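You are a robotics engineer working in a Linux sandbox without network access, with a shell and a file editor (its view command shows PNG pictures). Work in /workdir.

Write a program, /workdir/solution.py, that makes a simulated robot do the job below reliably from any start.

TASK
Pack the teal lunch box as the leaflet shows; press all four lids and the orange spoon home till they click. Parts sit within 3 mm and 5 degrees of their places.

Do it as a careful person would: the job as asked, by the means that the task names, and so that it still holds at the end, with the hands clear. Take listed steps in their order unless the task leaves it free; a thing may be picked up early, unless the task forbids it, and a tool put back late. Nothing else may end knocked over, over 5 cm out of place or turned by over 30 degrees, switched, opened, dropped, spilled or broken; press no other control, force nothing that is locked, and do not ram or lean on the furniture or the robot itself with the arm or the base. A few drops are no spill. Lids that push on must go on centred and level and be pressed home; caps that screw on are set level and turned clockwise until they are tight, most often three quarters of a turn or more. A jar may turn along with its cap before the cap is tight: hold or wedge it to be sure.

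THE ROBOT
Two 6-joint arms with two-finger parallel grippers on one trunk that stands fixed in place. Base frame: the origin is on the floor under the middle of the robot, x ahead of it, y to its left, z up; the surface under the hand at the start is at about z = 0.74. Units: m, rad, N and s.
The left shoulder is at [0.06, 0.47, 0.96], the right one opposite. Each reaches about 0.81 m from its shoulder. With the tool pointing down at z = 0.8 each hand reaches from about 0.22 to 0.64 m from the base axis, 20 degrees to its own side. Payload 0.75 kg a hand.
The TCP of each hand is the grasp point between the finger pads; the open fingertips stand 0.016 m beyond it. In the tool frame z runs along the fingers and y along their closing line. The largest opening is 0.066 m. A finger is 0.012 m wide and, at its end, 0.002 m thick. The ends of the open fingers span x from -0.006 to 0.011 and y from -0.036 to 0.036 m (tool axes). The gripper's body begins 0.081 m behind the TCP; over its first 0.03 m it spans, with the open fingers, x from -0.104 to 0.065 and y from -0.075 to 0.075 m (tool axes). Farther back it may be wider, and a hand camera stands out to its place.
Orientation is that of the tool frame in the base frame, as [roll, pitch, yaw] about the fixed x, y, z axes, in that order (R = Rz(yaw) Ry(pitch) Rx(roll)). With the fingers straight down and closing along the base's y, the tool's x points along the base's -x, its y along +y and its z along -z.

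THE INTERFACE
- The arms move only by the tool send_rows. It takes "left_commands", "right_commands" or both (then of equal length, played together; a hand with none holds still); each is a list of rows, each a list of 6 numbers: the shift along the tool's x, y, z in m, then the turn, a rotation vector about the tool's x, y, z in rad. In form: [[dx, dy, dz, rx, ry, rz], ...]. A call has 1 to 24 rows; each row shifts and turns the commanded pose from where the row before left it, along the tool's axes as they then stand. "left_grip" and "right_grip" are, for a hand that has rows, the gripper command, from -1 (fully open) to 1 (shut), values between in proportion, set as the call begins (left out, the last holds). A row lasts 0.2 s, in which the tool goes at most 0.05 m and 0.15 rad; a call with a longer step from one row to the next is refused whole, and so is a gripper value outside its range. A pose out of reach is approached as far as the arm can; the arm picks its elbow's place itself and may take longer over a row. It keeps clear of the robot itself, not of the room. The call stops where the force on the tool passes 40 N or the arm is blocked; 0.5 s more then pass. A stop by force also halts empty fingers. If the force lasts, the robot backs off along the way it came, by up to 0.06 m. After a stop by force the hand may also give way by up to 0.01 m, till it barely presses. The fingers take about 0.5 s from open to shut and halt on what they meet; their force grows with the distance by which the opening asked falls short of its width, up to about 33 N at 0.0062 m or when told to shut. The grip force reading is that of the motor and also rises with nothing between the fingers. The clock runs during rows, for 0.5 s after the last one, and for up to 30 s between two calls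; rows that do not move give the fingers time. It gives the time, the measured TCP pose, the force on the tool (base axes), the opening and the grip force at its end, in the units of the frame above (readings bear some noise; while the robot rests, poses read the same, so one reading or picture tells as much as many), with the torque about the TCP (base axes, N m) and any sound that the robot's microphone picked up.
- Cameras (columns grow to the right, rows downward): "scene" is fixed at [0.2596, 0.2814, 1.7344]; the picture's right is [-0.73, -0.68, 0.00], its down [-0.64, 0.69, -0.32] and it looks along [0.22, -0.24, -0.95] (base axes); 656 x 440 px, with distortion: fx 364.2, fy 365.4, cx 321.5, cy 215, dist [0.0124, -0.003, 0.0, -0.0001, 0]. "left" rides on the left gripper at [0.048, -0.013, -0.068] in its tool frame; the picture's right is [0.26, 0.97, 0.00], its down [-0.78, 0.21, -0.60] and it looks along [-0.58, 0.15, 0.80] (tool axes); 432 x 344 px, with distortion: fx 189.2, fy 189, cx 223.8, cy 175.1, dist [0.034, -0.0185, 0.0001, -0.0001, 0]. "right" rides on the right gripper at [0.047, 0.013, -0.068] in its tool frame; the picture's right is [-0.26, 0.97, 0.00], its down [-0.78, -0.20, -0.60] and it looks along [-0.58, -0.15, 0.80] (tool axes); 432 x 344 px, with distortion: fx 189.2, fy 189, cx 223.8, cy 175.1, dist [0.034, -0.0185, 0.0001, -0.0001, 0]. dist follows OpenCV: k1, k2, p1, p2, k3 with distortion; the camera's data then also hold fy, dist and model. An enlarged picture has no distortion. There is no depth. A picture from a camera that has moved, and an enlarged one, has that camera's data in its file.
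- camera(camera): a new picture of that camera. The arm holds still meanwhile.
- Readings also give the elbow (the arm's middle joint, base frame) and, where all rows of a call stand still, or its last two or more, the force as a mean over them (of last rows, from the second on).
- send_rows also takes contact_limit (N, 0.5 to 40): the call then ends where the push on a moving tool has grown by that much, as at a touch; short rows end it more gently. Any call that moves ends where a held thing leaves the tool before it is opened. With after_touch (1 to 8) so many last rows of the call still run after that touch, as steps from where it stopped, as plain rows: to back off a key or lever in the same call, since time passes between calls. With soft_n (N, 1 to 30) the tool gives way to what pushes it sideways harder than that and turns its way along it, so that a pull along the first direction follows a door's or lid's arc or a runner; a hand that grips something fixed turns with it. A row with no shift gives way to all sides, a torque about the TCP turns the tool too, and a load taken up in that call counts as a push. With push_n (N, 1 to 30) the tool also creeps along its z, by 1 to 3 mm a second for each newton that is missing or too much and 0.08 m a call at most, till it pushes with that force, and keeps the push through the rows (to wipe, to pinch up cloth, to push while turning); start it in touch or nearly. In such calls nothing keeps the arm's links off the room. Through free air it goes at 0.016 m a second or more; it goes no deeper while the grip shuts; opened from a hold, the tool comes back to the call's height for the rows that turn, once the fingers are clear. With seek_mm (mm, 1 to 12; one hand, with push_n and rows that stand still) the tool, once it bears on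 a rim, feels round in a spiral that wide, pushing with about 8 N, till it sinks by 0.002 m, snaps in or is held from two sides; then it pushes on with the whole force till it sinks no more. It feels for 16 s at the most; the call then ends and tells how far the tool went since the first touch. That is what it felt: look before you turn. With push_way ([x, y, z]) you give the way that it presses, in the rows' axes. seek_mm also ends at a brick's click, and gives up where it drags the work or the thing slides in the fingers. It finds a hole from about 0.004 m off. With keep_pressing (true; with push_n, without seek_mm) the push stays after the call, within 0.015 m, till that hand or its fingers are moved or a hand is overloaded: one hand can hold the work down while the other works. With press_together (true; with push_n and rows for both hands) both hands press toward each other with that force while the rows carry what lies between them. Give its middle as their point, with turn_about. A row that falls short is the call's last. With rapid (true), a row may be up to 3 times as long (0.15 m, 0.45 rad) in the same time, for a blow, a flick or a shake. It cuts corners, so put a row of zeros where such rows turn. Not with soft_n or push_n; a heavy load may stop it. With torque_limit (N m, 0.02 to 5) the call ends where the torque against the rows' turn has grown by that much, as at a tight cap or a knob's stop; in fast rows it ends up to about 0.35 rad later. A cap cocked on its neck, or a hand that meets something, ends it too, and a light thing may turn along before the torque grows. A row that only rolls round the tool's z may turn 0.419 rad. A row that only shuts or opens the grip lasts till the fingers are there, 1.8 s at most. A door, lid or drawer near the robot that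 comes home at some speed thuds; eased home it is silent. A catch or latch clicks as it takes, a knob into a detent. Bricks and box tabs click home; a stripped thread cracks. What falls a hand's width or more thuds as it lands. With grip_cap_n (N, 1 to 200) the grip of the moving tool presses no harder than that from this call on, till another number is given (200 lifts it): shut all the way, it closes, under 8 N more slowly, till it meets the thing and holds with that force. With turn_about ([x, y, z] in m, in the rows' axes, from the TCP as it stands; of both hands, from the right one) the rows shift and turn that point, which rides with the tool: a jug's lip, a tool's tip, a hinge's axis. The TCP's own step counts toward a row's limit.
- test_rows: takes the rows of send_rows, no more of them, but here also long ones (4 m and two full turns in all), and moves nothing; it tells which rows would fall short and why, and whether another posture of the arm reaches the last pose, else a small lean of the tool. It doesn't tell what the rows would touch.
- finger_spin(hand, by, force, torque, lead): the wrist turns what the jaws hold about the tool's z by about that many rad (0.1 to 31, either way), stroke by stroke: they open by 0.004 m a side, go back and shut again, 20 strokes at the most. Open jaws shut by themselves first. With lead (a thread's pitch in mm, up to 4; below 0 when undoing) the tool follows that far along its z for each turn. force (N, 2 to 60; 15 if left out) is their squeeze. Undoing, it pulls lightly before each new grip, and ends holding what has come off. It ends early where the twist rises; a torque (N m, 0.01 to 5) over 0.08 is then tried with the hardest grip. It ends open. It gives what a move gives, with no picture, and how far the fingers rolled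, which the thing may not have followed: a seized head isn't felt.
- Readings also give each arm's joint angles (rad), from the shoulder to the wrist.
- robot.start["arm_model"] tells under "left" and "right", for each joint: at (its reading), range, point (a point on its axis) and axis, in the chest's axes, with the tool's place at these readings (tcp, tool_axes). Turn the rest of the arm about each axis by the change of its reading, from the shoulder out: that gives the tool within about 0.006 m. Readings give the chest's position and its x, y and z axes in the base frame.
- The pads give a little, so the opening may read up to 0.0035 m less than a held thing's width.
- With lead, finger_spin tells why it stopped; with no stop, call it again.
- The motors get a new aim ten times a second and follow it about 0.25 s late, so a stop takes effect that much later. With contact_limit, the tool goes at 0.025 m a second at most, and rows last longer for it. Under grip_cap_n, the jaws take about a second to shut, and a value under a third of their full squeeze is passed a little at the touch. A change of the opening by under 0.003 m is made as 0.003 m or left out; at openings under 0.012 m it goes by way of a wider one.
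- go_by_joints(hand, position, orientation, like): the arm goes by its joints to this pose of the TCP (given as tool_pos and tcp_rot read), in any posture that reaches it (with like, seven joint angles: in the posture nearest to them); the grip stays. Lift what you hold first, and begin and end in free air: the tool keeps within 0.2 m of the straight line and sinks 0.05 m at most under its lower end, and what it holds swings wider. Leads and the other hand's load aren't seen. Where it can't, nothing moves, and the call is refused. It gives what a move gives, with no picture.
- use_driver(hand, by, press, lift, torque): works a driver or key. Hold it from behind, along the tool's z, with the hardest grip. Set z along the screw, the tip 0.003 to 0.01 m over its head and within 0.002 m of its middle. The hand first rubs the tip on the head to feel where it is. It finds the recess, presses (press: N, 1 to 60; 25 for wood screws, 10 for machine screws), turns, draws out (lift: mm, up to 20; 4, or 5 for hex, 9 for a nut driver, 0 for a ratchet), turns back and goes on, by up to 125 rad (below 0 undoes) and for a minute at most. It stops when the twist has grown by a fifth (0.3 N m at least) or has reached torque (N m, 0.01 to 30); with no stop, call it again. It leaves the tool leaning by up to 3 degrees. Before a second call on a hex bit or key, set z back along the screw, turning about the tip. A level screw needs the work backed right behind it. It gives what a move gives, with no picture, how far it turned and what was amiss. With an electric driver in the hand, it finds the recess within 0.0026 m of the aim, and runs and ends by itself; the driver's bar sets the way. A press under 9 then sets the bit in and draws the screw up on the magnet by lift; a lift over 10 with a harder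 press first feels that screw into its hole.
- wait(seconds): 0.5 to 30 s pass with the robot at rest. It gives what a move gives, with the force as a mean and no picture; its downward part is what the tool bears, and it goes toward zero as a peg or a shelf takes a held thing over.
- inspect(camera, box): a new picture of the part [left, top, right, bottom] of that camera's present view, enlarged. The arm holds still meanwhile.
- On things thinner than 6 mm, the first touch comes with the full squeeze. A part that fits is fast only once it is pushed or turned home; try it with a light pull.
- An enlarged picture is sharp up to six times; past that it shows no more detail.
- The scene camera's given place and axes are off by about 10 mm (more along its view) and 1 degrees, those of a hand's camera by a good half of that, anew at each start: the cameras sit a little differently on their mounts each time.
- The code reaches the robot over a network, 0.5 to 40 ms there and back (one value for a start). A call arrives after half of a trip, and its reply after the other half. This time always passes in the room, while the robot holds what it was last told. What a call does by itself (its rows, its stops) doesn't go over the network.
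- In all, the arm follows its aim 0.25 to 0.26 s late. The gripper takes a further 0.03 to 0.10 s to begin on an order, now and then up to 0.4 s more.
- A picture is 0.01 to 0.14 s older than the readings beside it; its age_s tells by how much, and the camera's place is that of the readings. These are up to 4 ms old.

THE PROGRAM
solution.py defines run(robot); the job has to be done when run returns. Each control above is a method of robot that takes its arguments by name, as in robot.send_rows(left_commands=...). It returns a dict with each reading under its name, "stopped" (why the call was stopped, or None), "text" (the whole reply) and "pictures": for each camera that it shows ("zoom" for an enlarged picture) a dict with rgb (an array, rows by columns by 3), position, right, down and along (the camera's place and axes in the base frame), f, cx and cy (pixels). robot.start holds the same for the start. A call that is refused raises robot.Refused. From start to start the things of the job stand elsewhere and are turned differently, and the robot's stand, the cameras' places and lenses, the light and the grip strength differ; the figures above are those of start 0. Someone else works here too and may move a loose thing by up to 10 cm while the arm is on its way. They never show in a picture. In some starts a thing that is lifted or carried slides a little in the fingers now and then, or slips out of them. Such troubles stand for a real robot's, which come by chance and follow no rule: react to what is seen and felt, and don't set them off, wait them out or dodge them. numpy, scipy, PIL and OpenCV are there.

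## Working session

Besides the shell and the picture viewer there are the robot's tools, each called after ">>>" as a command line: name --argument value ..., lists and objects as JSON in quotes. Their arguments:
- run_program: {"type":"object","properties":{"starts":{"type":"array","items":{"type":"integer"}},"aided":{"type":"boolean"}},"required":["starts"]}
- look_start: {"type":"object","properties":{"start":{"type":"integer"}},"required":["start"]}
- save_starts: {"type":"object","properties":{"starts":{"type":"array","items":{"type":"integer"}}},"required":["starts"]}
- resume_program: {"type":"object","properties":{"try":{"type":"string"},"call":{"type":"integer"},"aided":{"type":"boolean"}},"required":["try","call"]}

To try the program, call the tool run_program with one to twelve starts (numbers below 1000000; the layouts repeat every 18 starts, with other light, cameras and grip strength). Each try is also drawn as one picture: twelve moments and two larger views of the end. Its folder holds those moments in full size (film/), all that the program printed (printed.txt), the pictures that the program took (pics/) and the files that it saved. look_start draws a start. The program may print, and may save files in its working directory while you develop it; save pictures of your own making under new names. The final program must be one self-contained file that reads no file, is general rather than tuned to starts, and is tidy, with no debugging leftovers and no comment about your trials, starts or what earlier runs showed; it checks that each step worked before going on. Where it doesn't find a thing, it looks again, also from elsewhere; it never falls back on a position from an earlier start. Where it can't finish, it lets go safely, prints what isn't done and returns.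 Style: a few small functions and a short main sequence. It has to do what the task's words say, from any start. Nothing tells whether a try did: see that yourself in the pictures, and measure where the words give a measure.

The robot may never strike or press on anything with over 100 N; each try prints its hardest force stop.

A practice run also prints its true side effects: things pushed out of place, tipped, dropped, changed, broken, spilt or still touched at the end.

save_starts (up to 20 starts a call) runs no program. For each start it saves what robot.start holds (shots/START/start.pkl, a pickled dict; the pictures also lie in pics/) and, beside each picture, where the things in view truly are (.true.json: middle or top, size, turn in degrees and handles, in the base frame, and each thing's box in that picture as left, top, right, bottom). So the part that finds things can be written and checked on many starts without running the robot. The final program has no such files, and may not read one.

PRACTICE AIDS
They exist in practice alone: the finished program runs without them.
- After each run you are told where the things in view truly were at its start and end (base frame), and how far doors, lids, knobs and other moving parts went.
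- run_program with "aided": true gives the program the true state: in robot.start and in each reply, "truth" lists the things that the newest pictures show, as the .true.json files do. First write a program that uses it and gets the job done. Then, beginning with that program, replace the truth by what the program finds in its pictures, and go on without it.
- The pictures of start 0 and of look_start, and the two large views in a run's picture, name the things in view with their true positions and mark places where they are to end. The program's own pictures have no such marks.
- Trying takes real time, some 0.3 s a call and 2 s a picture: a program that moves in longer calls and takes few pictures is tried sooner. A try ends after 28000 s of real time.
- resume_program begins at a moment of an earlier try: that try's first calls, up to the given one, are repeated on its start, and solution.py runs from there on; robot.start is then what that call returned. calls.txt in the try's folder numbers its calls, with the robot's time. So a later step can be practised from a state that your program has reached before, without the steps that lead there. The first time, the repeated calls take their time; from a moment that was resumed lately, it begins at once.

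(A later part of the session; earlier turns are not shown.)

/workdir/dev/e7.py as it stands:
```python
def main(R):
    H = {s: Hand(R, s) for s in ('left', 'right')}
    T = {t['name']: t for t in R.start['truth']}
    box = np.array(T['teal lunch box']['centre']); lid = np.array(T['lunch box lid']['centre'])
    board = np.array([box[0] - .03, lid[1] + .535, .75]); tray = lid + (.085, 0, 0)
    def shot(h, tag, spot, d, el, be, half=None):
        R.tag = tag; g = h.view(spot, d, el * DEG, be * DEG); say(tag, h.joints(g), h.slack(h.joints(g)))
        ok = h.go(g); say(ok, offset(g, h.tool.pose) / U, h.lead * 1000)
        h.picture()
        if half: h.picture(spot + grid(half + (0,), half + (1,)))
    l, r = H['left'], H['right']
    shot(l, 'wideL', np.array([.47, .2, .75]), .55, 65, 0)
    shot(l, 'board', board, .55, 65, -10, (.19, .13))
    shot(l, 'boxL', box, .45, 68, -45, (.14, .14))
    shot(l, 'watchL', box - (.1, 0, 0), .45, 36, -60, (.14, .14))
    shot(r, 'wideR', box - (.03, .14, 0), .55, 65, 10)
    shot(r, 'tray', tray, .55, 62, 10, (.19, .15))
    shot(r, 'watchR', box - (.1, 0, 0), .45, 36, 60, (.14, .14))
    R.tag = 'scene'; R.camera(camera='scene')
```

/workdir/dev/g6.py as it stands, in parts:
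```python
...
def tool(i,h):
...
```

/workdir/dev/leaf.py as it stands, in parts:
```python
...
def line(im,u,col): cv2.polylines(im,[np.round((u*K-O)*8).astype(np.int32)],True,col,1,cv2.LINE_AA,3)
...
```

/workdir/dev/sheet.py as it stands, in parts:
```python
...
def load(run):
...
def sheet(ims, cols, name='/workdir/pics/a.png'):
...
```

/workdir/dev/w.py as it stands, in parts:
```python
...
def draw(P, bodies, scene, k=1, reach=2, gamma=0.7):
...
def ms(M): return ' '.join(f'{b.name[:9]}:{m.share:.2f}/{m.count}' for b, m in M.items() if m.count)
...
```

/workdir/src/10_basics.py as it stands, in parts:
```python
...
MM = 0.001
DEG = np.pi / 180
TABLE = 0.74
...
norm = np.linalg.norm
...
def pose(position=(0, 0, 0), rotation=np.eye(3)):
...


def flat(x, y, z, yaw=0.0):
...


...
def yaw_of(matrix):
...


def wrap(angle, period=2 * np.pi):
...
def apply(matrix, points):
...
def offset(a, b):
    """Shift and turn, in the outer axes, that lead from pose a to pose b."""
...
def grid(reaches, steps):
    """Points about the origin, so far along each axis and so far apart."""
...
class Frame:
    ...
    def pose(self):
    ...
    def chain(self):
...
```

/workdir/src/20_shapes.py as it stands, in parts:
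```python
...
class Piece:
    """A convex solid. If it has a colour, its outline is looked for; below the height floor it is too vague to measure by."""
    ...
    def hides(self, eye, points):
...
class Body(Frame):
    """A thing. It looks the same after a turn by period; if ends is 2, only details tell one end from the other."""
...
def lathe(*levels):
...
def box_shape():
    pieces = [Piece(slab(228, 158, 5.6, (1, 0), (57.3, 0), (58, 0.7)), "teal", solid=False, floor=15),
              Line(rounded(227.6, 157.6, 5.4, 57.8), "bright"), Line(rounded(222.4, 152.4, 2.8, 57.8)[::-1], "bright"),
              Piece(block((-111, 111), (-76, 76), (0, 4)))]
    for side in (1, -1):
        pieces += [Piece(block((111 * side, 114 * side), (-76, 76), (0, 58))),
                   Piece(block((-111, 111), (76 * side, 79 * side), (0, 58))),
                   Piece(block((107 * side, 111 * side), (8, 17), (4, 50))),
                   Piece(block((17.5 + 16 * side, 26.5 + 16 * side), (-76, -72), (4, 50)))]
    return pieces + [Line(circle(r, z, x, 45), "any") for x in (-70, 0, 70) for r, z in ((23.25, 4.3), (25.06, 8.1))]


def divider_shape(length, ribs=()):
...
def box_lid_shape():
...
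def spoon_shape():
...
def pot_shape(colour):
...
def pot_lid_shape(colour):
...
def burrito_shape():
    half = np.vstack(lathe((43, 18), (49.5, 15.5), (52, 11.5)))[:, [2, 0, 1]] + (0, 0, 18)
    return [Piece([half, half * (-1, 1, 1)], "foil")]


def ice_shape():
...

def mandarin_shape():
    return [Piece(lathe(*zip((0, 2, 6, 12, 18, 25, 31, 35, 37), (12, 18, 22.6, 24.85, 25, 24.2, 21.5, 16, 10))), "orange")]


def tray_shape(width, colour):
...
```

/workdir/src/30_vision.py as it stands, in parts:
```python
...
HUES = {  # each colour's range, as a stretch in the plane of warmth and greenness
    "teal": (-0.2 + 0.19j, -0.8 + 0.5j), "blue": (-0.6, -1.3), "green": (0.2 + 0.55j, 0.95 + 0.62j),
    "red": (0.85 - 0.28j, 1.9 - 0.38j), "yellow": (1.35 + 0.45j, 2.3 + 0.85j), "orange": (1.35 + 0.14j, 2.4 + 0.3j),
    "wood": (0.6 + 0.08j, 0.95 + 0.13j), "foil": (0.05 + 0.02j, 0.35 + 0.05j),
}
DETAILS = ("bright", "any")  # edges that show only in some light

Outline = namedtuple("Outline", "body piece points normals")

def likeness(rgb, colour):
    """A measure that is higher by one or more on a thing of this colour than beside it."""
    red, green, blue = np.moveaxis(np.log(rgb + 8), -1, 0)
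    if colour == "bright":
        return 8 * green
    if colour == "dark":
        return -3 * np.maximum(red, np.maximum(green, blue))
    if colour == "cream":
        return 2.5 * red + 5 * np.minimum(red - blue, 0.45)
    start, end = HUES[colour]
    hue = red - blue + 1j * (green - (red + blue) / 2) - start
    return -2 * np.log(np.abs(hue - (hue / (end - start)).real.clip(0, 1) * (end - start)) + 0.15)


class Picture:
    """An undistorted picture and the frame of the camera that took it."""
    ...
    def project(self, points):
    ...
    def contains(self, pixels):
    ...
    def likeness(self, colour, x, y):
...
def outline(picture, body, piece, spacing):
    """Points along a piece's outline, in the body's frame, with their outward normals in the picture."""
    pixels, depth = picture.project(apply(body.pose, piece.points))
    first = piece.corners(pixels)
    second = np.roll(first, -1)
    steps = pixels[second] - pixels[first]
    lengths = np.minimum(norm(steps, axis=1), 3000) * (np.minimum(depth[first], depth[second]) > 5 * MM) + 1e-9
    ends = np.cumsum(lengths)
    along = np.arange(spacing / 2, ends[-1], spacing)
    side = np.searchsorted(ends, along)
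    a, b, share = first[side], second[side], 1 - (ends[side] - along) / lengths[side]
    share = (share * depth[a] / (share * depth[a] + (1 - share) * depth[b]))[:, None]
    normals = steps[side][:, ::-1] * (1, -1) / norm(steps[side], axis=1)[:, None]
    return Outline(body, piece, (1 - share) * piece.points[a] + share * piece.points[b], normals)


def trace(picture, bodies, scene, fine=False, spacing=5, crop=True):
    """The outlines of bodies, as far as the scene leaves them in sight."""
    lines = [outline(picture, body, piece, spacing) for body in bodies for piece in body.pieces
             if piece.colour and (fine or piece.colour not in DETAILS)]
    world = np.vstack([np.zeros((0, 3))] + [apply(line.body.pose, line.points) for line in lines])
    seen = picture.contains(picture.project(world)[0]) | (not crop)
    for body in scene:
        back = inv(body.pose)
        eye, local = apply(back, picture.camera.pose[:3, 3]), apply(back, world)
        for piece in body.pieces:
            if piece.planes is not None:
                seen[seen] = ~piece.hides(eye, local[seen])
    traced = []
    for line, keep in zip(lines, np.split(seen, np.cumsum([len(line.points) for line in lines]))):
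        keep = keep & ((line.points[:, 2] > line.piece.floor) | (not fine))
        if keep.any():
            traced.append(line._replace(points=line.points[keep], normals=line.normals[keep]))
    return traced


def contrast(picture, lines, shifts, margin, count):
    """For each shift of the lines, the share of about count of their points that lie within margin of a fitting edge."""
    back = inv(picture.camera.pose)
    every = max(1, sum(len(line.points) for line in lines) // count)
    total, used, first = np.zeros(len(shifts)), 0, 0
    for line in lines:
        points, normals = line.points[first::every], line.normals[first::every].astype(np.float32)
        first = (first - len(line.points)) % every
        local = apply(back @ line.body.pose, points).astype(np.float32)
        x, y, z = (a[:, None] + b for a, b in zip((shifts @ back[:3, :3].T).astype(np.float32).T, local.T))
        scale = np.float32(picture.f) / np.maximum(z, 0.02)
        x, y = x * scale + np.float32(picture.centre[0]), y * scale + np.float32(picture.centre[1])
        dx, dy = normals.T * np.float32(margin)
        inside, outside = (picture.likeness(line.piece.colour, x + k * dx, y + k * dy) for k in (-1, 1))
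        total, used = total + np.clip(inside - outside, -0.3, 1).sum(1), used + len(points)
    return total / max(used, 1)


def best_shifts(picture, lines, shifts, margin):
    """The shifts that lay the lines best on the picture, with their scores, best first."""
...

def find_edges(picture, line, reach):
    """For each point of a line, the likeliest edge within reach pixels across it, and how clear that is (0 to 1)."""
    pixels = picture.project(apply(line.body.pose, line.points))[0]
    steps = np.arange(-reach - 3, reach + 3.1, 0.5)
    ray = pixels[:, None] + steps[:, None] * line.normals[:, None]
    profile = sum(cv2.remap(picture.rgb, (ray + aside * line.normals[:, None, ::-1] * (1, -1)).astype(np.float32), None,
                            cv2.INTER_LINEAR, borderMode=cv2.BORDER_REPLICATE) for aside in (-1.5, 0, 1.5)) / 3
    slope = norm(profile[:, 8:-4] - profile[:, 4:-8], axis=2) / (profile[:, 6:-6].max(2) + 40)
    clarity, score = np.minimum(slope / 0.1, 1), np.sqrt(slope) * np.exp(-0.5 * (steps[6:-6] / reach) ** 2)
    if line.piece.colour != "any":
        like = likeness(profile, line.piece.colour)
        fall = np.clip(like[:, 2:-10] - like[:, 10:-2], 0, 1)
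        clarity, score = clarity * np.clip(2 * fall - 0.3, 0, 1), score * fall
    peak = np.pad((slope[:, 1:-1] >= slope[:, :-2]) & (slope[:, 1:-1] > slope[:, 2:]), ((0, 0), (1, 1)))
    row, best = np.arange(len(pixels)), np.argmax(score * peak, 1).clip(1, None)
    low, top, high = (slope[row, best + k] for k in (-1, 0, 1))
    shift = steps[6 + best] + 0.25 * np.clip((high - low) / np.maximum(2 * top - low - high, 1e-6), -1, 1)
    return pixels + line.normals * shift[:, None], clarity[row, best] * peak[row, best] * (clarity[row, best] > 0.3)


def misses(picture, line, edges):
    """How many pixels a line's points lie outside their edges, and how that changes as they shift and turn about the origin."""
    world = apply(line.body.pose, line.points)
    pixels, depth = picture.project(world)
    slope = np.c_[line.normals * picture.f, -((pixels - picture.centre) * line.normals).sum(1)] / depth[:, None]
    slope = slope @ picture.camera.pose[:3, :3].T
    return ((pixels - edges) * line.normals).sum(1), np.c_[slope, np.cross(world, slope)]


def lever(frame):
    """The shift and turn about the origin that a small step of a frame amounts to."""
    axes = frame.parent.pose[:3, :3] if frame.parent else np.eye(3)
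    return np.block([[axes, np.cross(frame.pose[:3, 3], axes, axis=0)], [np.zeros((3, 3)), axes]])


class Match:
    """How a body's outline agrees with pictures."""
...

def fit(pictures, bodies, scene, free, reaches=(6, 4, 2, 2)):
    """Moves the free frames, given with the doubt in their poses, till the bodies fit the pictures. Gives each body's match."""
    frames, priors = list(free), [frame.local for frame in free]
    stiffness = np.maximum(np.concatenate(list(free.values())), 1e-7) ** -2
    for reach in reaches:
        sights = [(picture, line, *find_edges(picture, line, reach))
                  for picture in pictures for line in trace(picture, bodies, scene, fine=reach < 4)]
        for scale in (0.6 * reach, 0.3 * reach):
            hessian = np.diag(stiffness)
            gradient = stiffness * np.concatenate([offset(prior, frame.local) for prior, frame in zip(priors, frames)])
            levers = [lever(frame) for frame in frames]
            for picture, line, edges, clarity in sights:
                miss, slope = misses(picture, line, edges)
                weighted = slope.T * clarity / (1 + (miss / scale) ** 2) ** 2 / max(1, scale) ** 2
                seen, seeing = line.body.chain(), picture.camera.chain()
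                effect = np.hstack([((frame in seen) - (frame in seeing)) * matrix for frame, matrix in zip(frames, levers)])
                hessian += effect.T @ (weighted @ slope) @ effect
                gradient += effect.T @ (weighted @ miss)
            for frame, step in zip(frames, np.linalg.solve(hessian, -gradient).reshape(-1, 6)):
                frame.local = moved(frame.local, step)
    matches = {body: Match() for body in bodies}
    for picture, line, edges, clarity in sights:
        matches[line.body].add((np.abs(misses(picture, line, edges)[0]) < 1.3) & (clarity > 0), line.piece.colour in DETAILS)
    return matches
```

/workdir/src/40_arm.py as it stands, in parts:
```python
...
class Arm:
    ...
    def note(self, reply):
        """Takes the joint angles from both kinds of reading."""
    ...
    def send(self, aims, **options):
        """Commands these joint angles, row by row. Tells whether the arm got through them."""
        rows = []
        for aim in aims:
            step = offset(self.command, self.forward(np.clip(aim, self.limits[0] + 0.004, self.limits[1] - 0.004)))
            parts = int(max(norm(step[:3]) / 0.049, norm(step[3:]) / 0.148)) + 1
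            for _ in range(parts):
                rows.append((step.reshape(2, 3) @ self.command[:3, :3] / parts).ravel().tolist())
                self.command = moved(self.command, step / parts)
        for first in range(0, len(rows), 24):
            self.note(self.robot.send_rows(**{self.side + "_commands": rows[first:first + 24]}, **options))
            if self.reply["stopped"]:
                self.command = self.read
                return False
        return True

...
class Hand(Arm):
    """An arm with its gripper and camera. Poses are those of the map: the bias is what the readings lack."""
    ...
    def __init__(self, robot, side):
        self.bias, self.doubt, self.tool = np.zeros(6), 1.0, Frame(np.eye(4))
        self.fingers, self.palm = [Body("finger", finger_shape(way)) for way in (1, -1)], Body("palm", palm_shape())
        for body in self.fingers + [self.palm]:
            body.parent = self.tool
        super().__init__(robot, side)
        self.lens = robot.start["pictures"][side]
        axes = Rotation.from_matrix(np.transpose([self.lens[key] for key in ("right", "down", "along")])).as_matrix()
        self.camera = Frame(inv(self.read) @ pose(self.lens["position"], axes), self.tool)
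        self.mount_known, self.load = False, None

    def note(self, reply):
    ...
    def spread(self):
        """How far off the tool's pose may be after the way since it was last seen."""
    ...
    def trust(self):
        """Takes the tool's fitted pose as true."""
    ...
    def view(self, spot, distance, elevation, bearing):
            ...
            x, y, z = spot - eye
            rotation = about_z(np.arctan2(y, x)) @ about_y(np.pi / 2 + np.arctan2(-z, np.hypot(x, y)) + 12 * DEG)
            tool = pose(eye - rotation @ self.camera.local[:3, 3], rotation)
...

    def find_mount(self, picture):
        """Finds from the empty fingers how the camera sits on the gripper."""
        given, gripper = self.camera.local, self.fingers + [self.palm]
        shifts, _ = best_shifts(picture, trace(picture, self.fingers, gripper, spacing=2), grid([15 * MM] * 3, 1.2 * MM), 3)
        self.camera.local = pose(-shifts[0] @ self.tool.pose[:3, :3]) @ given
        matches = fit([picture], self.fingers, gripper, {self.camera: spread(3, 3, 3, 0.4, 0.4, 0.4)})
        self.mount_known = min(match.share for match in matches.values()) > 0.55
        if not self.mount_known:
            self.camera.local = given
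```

View /workdir/pics/a.png

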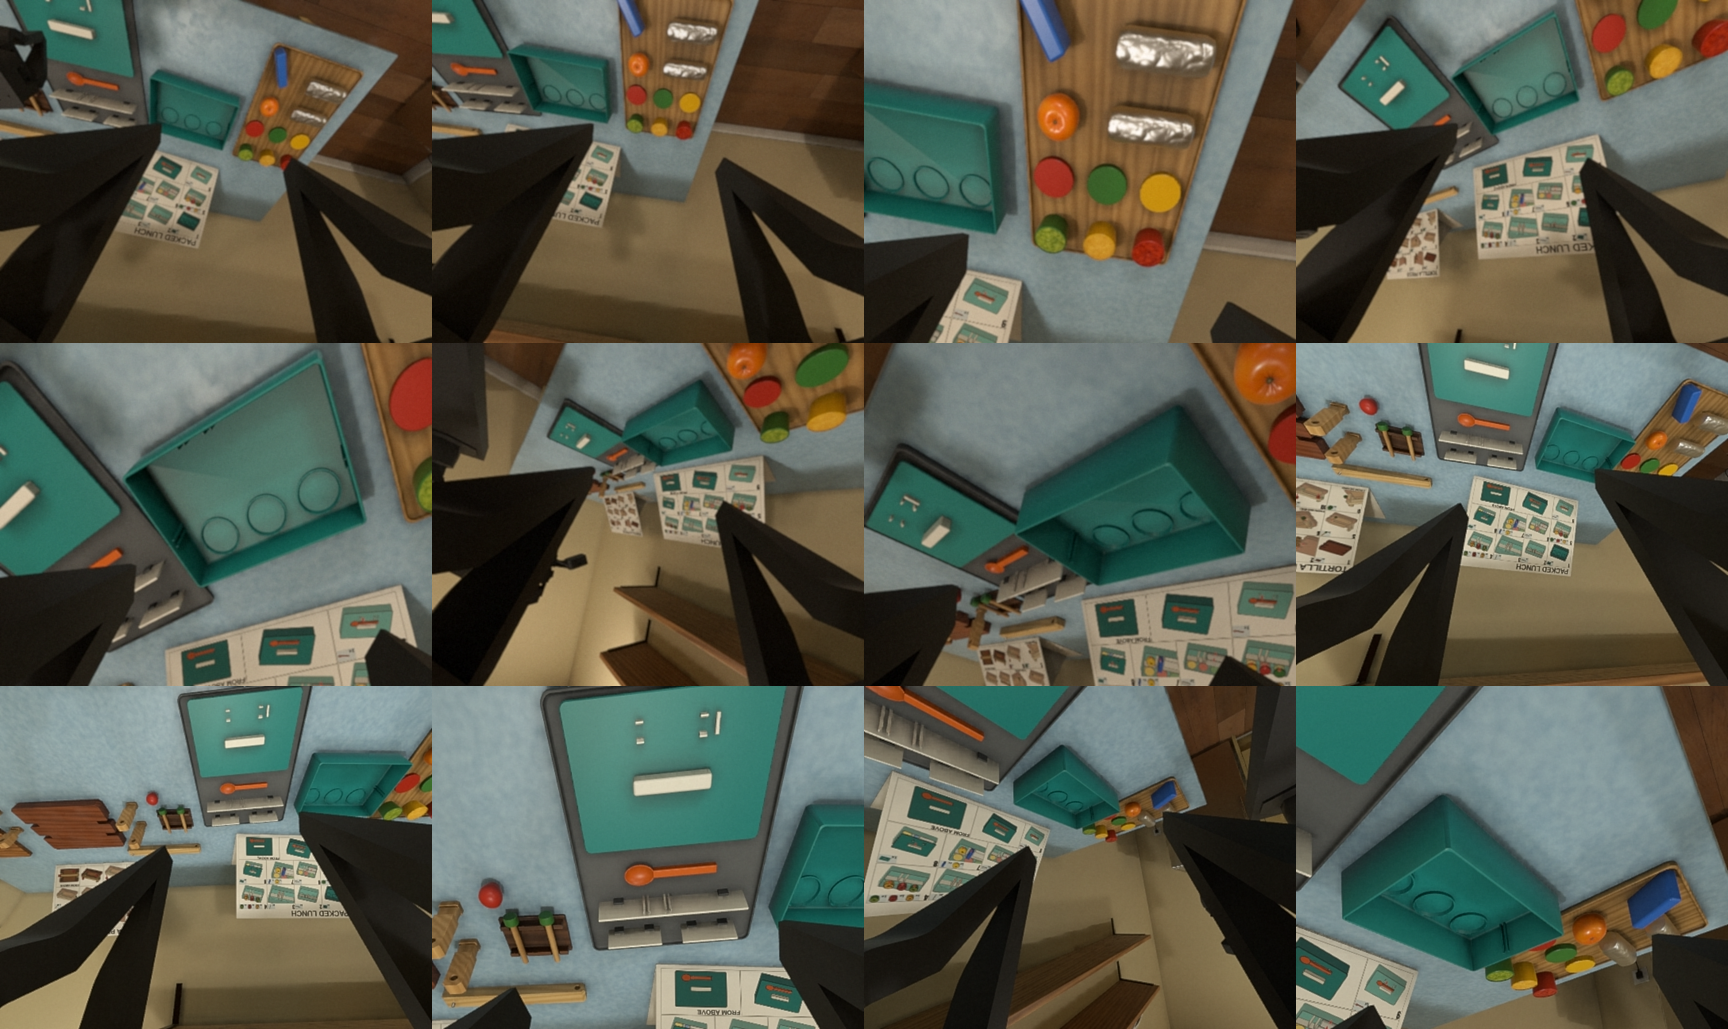

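```bash
cd /workdir; python3 - <<'EOF'
s=open('src/30_vision.py').read()
s=s.replace('''def fit(pictures, bodies, scene, free, reaches=(6, 4, 2, 2)):
    """Moves the free frames, given with the doubt in their poses, till the bodies fit the pictures. Gives each body's match."""
    frames, priors = list(free), [frame.local for frame in free]
    stiffness = np.maximum(np.concatenate(list(free.values())), 1e-7) ** -2
''','''class Guess:
    """Frames that may be moved, each with how far off its present pose may be."""

    def __init__(self, spreads):
        self.frames, self.poses = list(spreads), [frame.local for frame in spreads]
        self.stiffness = np.maximum(np.concatenate(list(spreads.values())), 1e-7) ** -2

    def offsets(self):
        return np.concatenate([offset(first, frame.local) for first, frame in zip(self.poses, self.frames)])

    def undo(self, frames=None):
        for frame, first in zip(self.frames, self.poses):
            if frames is None or frame in frames:
                frame.local = first


def fit(pictures, bodies, scene, guess, reaches=(6, 4, 2, 2)):
    """Moves the frames of a guess till the bodies fit the pictures, and tells how well each body then matches."""
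    frames = guess.frames
''')
s=s.replace('''            hessian = np.diag(stiffness)
            gradient = stiffness * np.concatenate([offset(prior, frame.local) for prior, frame in zip(priors, frames)])
''','''            hessian, gradient = np.diag(guess.stiffness), guess.stiffness * guess.offsets()
''')
open('src/30_vision.py','w').write(s)
s=open('src/40_arm.py').read()
s=s.replace('''        given, gripper = self.camera.local, self.fingers + [self.palm]
''','''        guess, gripper = Guess({self.camera: spread(5, 5, 5, 0.4, 0.4, 0.4)}), self.fingers + [self.palm]
''').replace('''        self.camera.local = pose(-shifts[0] @ self.tool.pose[:3, :3]) @ given
        matches = fit([picture], self.fingers, gripper, {self.camera: spread(3, 3, 3, 0.4, 0.4, 0.4)})
        self.mount_known = min(match.share for match in matches.values()) > 0.55
        if not self.mount_known:
            self.camera.local = given
''','''        self.camera.local = pose(-shifts[0] @ self.tool.pose[:3, :3]) @ self.camera.local
        self.mount_known = min(match.share for match in fit([picture], self.fingers, gripper, guess).values()) > 0.55
        if not self.mount_known:
            guess.undo()
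''').replace("+ 12 * DEG)","+ 17 * DEG)")
open('src/40_arm.py','w').write(s)
EOF
cat > src/50_bench.py <<'EOF'


# ---------------------------------------------------------------- the map

class Relief:
    """How high the bodies, each widened by margin, stand around a spot."""

    CELL, SIZE = 0.5 * MM, 1300

    def __init__(self, bodies, middle, margin):
        self.corner, self.heights = middle[:2] - self.CELL * self.SIZE / 2, np.full((self.SIZE, self.SIZE), TABLE, np.float32)
        slices = []
        for points in (apply(body.pose, piece.points) for body in bodies for piece in body.pieces if piece.planes is not None):
            slices += [(level, points[points[:, 2] > level - 0.6 * MM]) for level in np.unique(points[:, 2].round(3))]
        for level, points in sorted(slices, key=lambda entry: entry[0]):
            hull = cv2.convexHull(self.cells(points))
            cv2.fillConvexPoly(self.heights, hull, float(points[:, 2].min()))
            cv2.polylines(self.heights, [hull], True, float(points[:, 2].min()), max(1, round(2 * margin / self.CELL)))

    def cells(self, points):
        return np.round((points[..., :2] - self.corner) / self.CELL).astype(np.int32)

    def at(self, points):
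        cells = self.cells(points).clip(0, self.SIZE - 1)
        return self.heights[cells[..., 1], cells[..., 0]]


class Bench:
    """The two hands, and the map of the things that they have found."""

    def __init__(self, robot):
        self.hands = self.left, self.right = Hand(robot, "left"), Hand(robot, "right")
        self.things = []

    def scene(self):
        return self.things + [body for hand in self.hands for body in hand.fingers + [hand.palm]]

    def standing(self, but=None):
        """The things that no hand holds, without one of them and what it carries."""
        return [thing for thing in self.things if not {but, self.left.tool, self.right.tool} & set(thing.chain())]

    def align(self, hand, picture):
        """Shifts the tool's pose to where the standing things roughly fit its picture."""
        lines = trace(picture, self.standing(), self.scene())
        if lines:
            depth = np.median(np.concatenate([picture.project(apply(line.body.pose, line.points))[1] for line in lines]))
            shift, tilt = 2.2 * hand.spread()[[0, 3]]
            across, step = np.hypot(shift, tilt * depth), 3 * depth / picture.f
            shifts = grid((across, across, shift), (step, step, 0.02 * depth)) @ hand.camera.pose[:3, :3].T
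            hand.tool.local = pose(-best_shifts(picture, lines, shifts, 3)[0][0]) @ hand.tool.local

    def adjust(self, pictures, loose=()):
        """Fits the map and the hands to pictures, given by hand. The loose things come with the doubt in their poses."""
        guess = Guess({**{thing: spread(1, 1, 0, 0, 0, 0.5) for thing in self.things}, **dict(loose),
                       **{hand.tool: hand.spread() for hand in pictures}})
        for hand, picture in pictures.items():
            self.align(hand, picture)
        matches = fit(pictures.values(), self.things, self.scene(), guess)
        if sum(match.hits for match in matches.values()) < 20 + 0.3 * sum(match.count for match in matches.values()):
            guess.undo()
            return {thing: Match() for thing in self.things}
        guess.undo([thing for thing, match in matches.items() if match.share < 0.35])
        for hand in pictures:
            hand.trust()
        return matches

    def candidates(self, thing, picture, middle, reach):
        """The few poses, upright and within reach of middle, in which a thing's outline lies best on a picture."""
        step = max(2.5 * MM, 2.2 * picture.project(middle)[1] / picture.f)
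        spots = middle[:2] + grid((reach, reach), step)
        spots = np.c_[spots, Relief(self.standing(but=thing), middle, 6 * MM).at(spots)]
        spots = spots[(spots[:, 2] < TABLE + 6 * MM) & picture.contains(picture.project(spots)[0])]
        trials, chosen = [], []
        for yaw in np.arange(0, thing.period / thing.ends, 1.5 * step / thing.radius) if len(spots) else ():
            thing.local = flat(*middle, yaw)
            shifts, scores = best_shifts(picture, trace(picture, [thing], [thing], spacing=3, crop=False), spots - middle, 2.5)
            trials += [(score, flat(*(middle + shift), yaw)) for shift, score in zip(shifts[:60], scores)]
        for score, place in sorted(trials, key=lambda trial: -trial[0])[:400]:
            if score > 0.2 and len(chosen) < 4 and all(norm((place - other)[:3, 3]) > 12 * MM for other in chosen):
                chosen.append(place)
        return chosen

    def choose(self, thing, hand, picture, places):
        """Puts a thing into the map at that one of the places, and that way round, where it fits a picture best."""
        scene, results = self.scene() + [thing] * (thing not in self.things), []
        for place, end in product(places, range(thing.ends)):
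            thing.local = place @ flat(0, 0, 0, end * np.pi)
            guess = Guess({thing: spread(8, 8, 0, 0, 0, 5), hand.tool: hand.spread()})
            match = fit([picture], [thing], scene, guess)[thing]
            if match.share > 0.55:
                results.append((match.merit, thing.local, hand.tool.local))
            guess.undo()
        if results:
            _, thing.local, hand.tool.local = max(results, key=lambda result: result[0])
            self.things += [thing] * (thing not in self.things)
            self.adjust({hand: picture})
        return bool(results)
EOF
cat > dev/t1.py <<'EOF'
from w import *
def things():
    B=lambda n,p,per=2*np.pi,e=1: Body(n,p,per,e)
    R=15*DEG
    return dict(box=B('teal lunch box',box_shape(),e=2),board=B('board',tray_shape(228,'wood'),np.pi),tray=B('tray',tray_shape(268,'dark'),np.pi),
      food=[B(c+' pot lid',pot_lid_shape(c),R) for c in ('green','red','yellow')]+[B(c+n,pot_shape(c),R) for c,n in (('green',' guacamole pot'),('red',' salsa pot'),('yellow',' queso pot'))]+[B('mandarin',mandarin_shape(),R),B('blue ice pack',ice_shape(),np.pi),B('foil burrito',burrito_shape(),np.pi),B('foil burrito',burrito_shape(),np.pi)],
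      parts=[B('lunch box lid',box_lid_shape(),e=2),B('orange spoon',spoon_shape()),B('long divider',divider_shape(221,(3,9,35,41)),e=2),B('short divider',divider_shape(86),np.pi),B('short divider',divider_shape(86),np.pi)])
def go(s,show=False):
    L=pickle.load(open(f'runs/011_start{s}/log.pkl','rb'))
    class F: start=L[0][2]
    b=Bench(F); T=things(); ims=[]; out=[]; t0=time.process_time()
    def get(tag,h):
        rs=[(n,r) for n,kw,r,t in L if t==tag]; h.note([r for n,r in rs if n=='send_rows'][-1])
        return [Picture(r['pictures']['zoom'],h.camera) for n,r in rs if n=='inspect']
    def loc(t,h,P,mid,reach):
        ok=b.choose(t,h,P,b.candidates(t,P,np.array(mid),reach))
        if not ok: out.append('MISSING '+t.name)
    def rep(h,P):
        M=b.adjust({h:P}); ims.append(draw(P,b.things+h.fingers,b.scene())); 
        if show: print(ms(M),h.bias/U)
        return M
    l,r=b.hands
    P,=get('wideL',l); c=l.camera.local; l.find_mount(P); out.append(f'L{l.mount_known} {offset(c,l.camera.local)/U}')
    loc(T['board'],l,P,(.47,.2,TABLE),.3); loc(T['box'],l,P,(.47,.2,TABLE),.3); rep(l,P)
    W,P=get('board',l); b.adjust({l:P})
    for t in T['food']: loc(t,l,P,T['board'].pose[:3,3],.19)
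    M=rep(l,P); out.append('min %.2f'%min(M[t].share for t in T['food'] if t in M))
    W,P=get('boxL',l); b.adjust({l:P}); y=yaw_of(T['box'].local); b.choose(T['box'],l,P,[T['box'].local]); rep(l,P); out.append('flip %d'%round(wrap(yaw_of(T['box'].local)-y)/np.pi))
    W,P=get('watchL',l); rep(l,P)
    P,=get('wideR',r); c=r.camera.local; r.find_mount(P); out.append(f'R{r.mount_known} {offset(c,r.camera.local)/U}'); b.adjust({r:P})
    loc(T['tray'],r,P,T['box'].pose[:3,3]-(0,.25,0),.2); rep(r,P)
    W,P=get('tray',r); b.adjust({r:P})
    for t in T['parts']: loc(t,r,P,T['tray'].pose[:3,3],.19)
    M=rep(r,P); out.append('min %.2f'%min(M[t].share for t in T['parts'] if t in M))
    W,P=get('watchR',r); rep(r,P)
    tr=L[0][2]['truth']+[t for n,kw,x,_ in L for t in x.get('truth',[])]; A=[];Bq=[];Y=[];N=[]
    for t in b.things:
        c=[x for x in tr if x['name']==t.name]
        if c:
            x=min(c,key=lambda x:norm(t.pose[:2,3]-x['centre'][:2])); A.append(apply(t.pose,(0,-.002*(t.name=='long divider'),0))[:2]); Bq.append(x['centre'][:2]); Y.append((yaw_of(t.pose)-x['yaw']*DEG,t.period)); N.append(t.name)
    A=np.array(A)@(1,1j); Bq=np.array(Bq)@(1,1j); rot=((A-A.mean())*np.conj(Bq-Bq.mean())).sum(); sc=abs(rot)/(abs(Bq-Bq.mean())**2).sum(); rot/=abs(rot); E=abs(A-A.mean()-rot*(Bq-Bq.mean()))*1000
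    Y=[wrap(y-np.angle(rot),p)/DEG*(p>1) for y,p in Y]
    print(s,' | '.join(out)); print('   shift',np.round((A-Bq).mean()*1000,1),'rot %.1f scale %.3f'%(np.angle(rot)/DEG,sc),'err rms %.1f max %.1f %s'%(np.sqrt((E**2).mean()),E.max(),N[E.argmax()]),'yaw max %.1f %s'%(np.abs(Y).max(),N[np.abs(Y).argmax()]),'t %.1f'%(time.process_time()-t0))
    if show: sheet(ims,4)
    return b
EOF
./p <<'EOF'
from t1 import *
go(3,True)
EOF
```

```text
board:0.82/73 teal lunc:0.63/23 [ 7.01  8.49 -5.1  -1.5   1.06 -0.06]
board:0.79/124 teal lunc:0.00/1 green pot:0.87/26 red pot l:0.83/26 yellow po:0.80/26 green gua:0.70/23 red salsa:0.86/24 yellow qu:0.81/23 mandarin:0.84/28 blue ice :0.88/28 foil burr:0.55/54 [ 5.72  8.64  2.01 -3.09 -0.63  0.68]
board:0.80/41 teal lunc:0.24/97 red pot l:0.86/25 green gua:0.76/13 [ 3.83  5.25 -2.34 -1.94 -0.66  1.13]
board:0.76/38 teal lunc:0.47/53 red pot l:0.62/17 mandarin:0.85/22 [ 8.83 16.03  8.04 -3.47 -2.18  3.81]
board:0.77/35 green pot:0.47/11 red pot l:0.50/6 yellow po:0.42/8 mandarin:0.35/13 blue ice :0.84/21 foil burr:0.12/13 tray:0.89/66 [ 1.38  3.16 -3.85 -2.22 -0.76  1.15]
tray:0.77/141 lunch box:0.94/187 orange sp:0.90/44 long divi:0.90/36 short div:0.80/16 short div:0.80/16 [-4.44  2.1  -1.64 -2.13 -0.34  1.42]
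board:0.69/61 teal lunc:0.02/44 green pot:0.40/11 yellow po:0.42/15 green gua:0.17/8 red salsa:0.22/14 yellow qu:0.11/14 mandarin:0.76/21 blue ice :0.90/35 foil burr:0.07/10 tray:0.90/54 lunch box:0.91/40 long divi:0.69/9 [-5.74  8.21 -7.78 -2.8  -2.71  1.63]
3 LTrue [-1.27 -0.41  2.84  0.22 -0.09 -0.49] | MISSING foil burrito | min 0.55 | flip -1 | RTrue [ 0.97 -5.1   4.37 -0.17 -0.01  0.44] | min 0.80
   shift (1.6+14.8j) rot -0.9 scale 1.016 err rms 11.3 max 32.9 teal lunch box yaw max 177.0 teal lunch box t 7.4
```

View /workdir/pics/a.png

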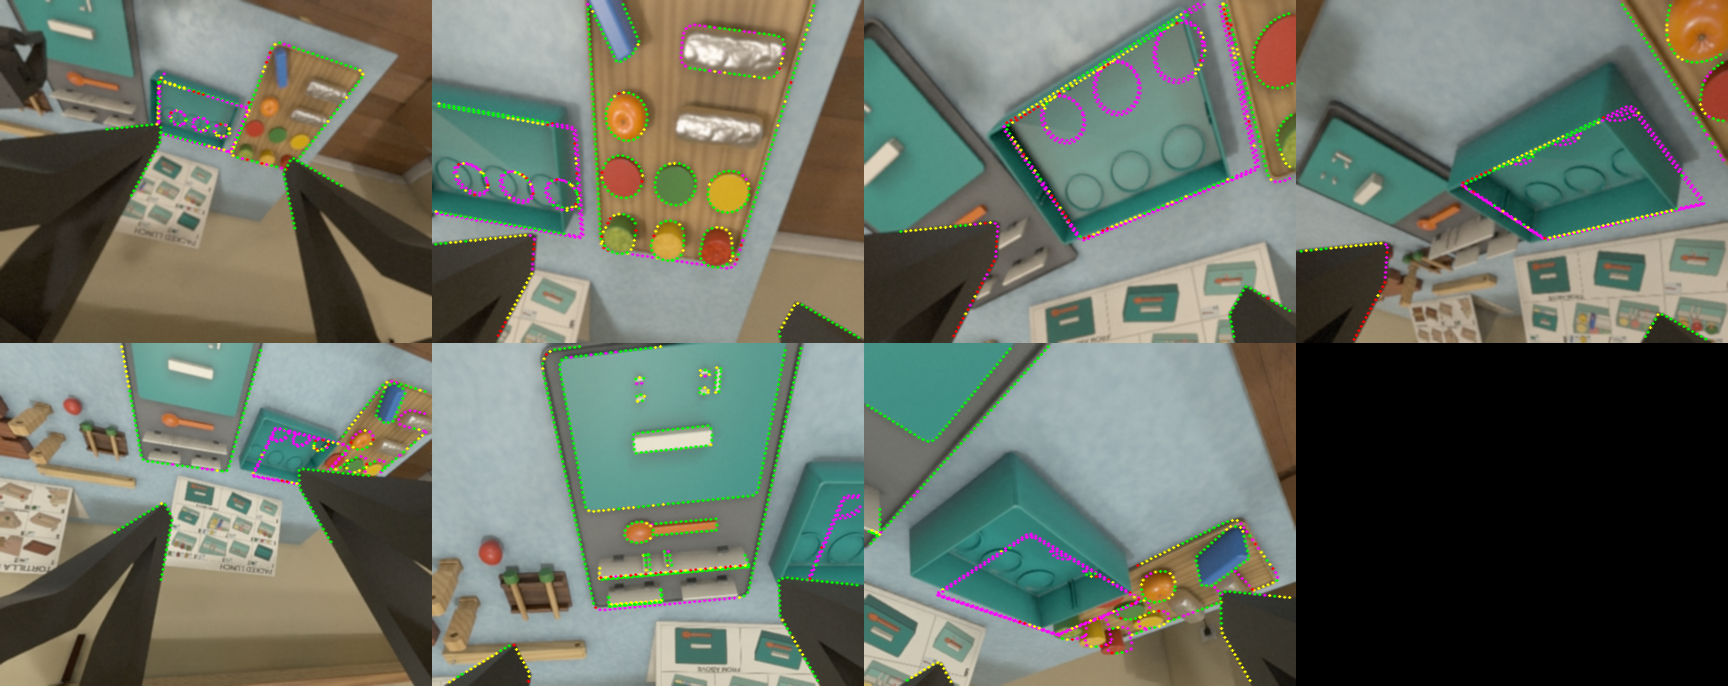

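```bash
cd /workdir; ./p <<'EOF'
from w import *
ims=[]
for s in (3,7,15):
    L=pickle.load(open(f'runs/011_start{s}/log.pkl','rb'))
    g=lambda tag,i=-1:[r['pictures']['zoom'] for n,kw,r,t in L if t==tag and n=='inspect'][i]
    for tag,c in (('board','foil'),('watchL','teal')):
        P=Picture(g(tag),None); m=likeness(P.rgb,c); ims+=[P.rgb.astype(np.uint8),cv2.applyColorMap(np.clip((m-.0)/3.8*255,0,255).astype(np.uint8),cv2.COLORMAP_TURBO)[...,::-1]]
sheet(ims,4)
EOF
```

```text
(no output)
```

View /workdir/pics/a.png

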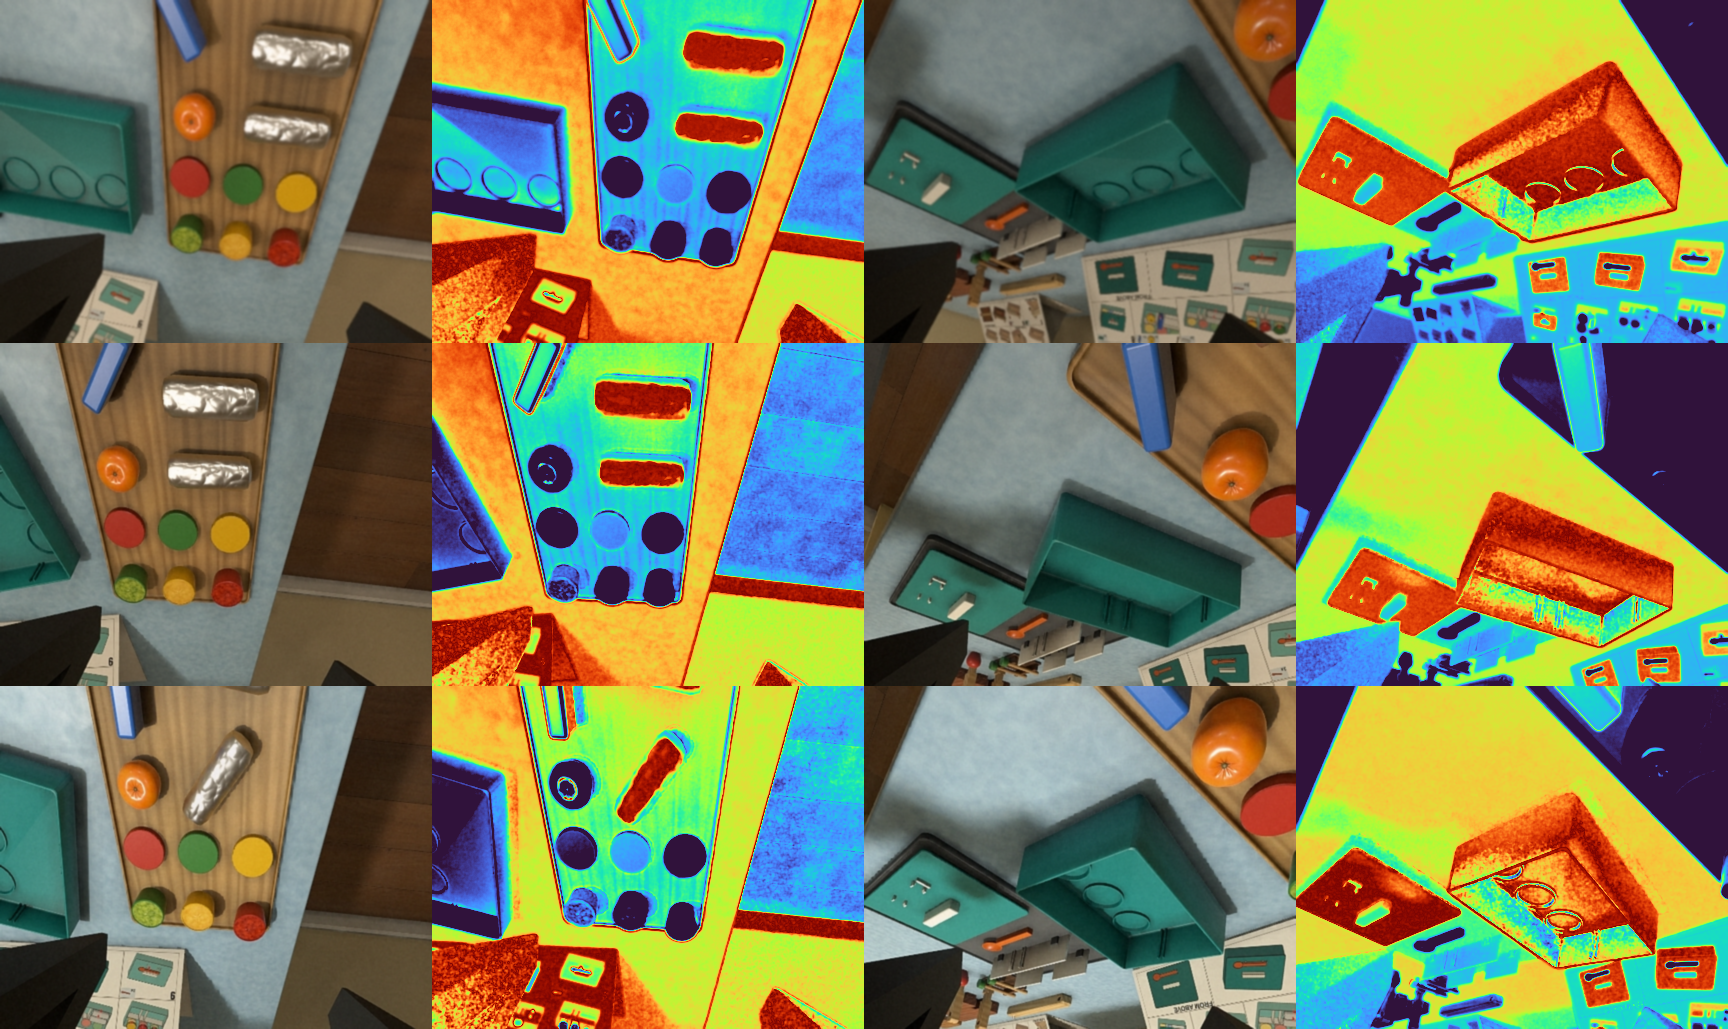

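```bash
cd /workdir; python3 - <<'EOF'
s=open('src/30_vision.py').read()
s=s.replace('''    "teal": (-0.2 + 0.19j, -0.8 + 0.5j), "blue": (-0.6, -1.3), "green": (0.2 + 0.55j, 0.95 + 0.62j),
    "red": (0.85 - 0.28j, 1.9 - 0.38j), "yellow": (1.35 + 0.45j, 2.3 + 0.85j), "orange": (1.35 + 0.14j, 2.4 + 0.3j),
    "wood": (0.6 + 0.08j, 0.95 + 0.13j), "foil": (0.05 + 0.02j, 0.35 + 0.05j),
''','''    "green": (0.2 + 0.55j, 0.95 + 0.68j), "red": (0.85 - 0.28j, 2.1 - 0.4j), "yellow": (1.35 + 0.45j, 2.6 + 0.95j),
    "orange": (1.35 + 0.14j, 2.6 + 0.3j), "wood": (0.6 + 0.08j, 1.1 + 0.15j), "foil": (0.02j, 0.3 + 0.05j),
''')
s=s.replace('''    if colour == "cream":''','''    if colour == "teal":
        return 4.5 * np.minimum(green - red, 0.6)
    if colour == "blue":
        return 5 * np.minimum(blue - green, 0.4)
    if colour == "cream":''')
s=s.replace('"body piece points normals")','"body piece points normals grain")')
s=s.replace('''    return Outline(body, piece, (1 - share) * piece.points[a] + share * piece.points[b], normals)''','''    grain = max(1, FOIL_GRAIN * picture.f / depth.mean()) if piece.colour == "foil" else 1
    return Outline(body, piece, (1 - share) * piece.points[a] + share * piece.points[b], normals, grain)''')
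s=s.replace('''DETAILS = ''','''FOIL_GRAIN = 2 * MM  # how ragged the edge of crumpled foil looks
DETAILS = ''')
s=s.replace("dx, dy = normals.T * np.float32(margin)","dx, dy = normals.T * np.float32(margin * line.grain)")
a=s.index('def find_edges'); b=s.index('def lever')
s=s[:a]+'''def find_edges(picture, line, reach):
    """For each point of a line, the likeliest edge within reach pixels across it, and how clear that is (0 to 1)."""
    pixels, normals = picture.project(apply(line.body.pose, line.points))[0], line.normals * line.grain
    steps = np.arange(-reach - 3, reach + 3.1, 0.5)
    ray = pixels[:, None] + steps[:, None] * normals[:, None]
    profile = sum(cv2.remap(picture.rgb, (ray + aside * normals[:, None, ::-1] * (1, -1)).astype(np.float32), None,
                            cv2.INTER_LINEAR, borderMode=cv2.BORDER_REPLICATE) for aside in (-1.5, 0, 1.5)) / 3
    slope = norm(profile[:, 8:-4] - profile[:, 4:-8], axis=2) / (profile[:, 6:-6].max(2) + 40)
    fall = np.ones_like(slope)
    if line.piece.colour != "any":
        like = likeness(profile, line.piece.colour)
        fall = np.clip(like[:, 2:-10] - like[:, 10:-2], 0, 1)
        if line.piece.colour == "foil":
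            slope = np.maximum(like[:, 4:-8] - like[:, 8:-4], 0) / 6
    clarity = np.minimum(slope / 0.1, 1) * np.clip(2 * fall - 0.3, 0, 1)
    peak = np.pad((slope[:, 1:-1] >= slope[:, :-2]) & (slope[:, 1:-1] > slope[:, 2:]), ((0, 0), (1, 1)))
    score = peak * fall * np.sqrt(slope) * np.exp(-0.5 * (steps[6:-6] / reach) ** 2)
    row, best = np.arange(len(pixels)), score.argmax(1).clip(1, None)
    low, top, high = (slope[row, best + k] for k in (-1, 0, 1))
    shift = steps[6 + best] + 0.25 * np.clip((high - low) / np.maximum(2 * top - low - high, 1e-6), -1, 1)
    return pixels + normals * shift[:, None], clarity[row, best] * peak[row, best] * (clarity[row, best] > 0.3)


def misses(picture, line, edges):
    """How many pixels a line's points lie outside their edges, and how that changes as they shift and turn about the origin."""
    world, normals = apply(line.body.pose, line.points), line.normals / line.grain
    pixels, depth = picture.project(world)
    slope = np.c_[normals * picture.f, -((pixels - picture.centre) * normals).sum(1)] / depth[:, None]
    slope = slope @ picture.camera.pose[:3, :3].T
    return ((pixels - edges) * normals).sum(1), np.c_[slope, np.cross(world, slope)]


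'''+s[b:]
open('src/30_vision.py','w').write(s)
s=open('src/20_shapes.py').read()
s=s.replace("(1, 0), (57.3, 0), (58, 0.7))","(1, 0), (57.8, 0.2))").replace("(0, 58))","(0, 57.8))")
s=s.replace('''    half = np.vstack(lathe((43, 18), (49.5, 15.5), (52, 11.5)))[:, [2, 0, 1]] + (0, 0, 18)
    return [Piece([half, half * (-1, 1, 1)], "foil")]''','''    """Only the upper part of the foil looks silver: the rest mirrors what lies around."""
    def roll(height, *levels):
        half = np.vstack(lathe(*levels))[:, [2, 0, 1]] + (0, 0, height)
        return [half, half * (-1, 1, 1)]
    return [Piece(roll(18, (43, 18), (49.5, 15.5), (52, 11.5))), Piece(roll(22, (43, 15.5), (48, 13), (50, 9)), "foil", solid=False)]''')
open('src/20_shapes.py','w').write(s)
s=open('src/30_vision.py').read()
s=s.replace('''            if piece.planes is not None:
                seen[seen] = ~piece.hides(eye, local[seen])''','''            if piece.planes is not None:
                seen[seen] = ~piece.hides(eye, local[seen])''')
open('src/30_vision.py','w').write(s)
EOF
grep -n "def trace" -A22 src/30_vision.py | head -5
```

```text
74:def trace(picture, bodies, scene, fine=False, spacing=5, crop=True):
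75-    """The outlines of bodies, as far as the scene leaves them in sight."""
76-    lines = [outline(picture, body, piece, spacing) for body in bodies for piece in body.pieces
77-             if piece.colour and (fine or piece.colour not in DETAILS)]
78-    world = np.vstack([np.zeros((0, 3))] + [apply(line.body.pose, line.points) for line in lines])
```

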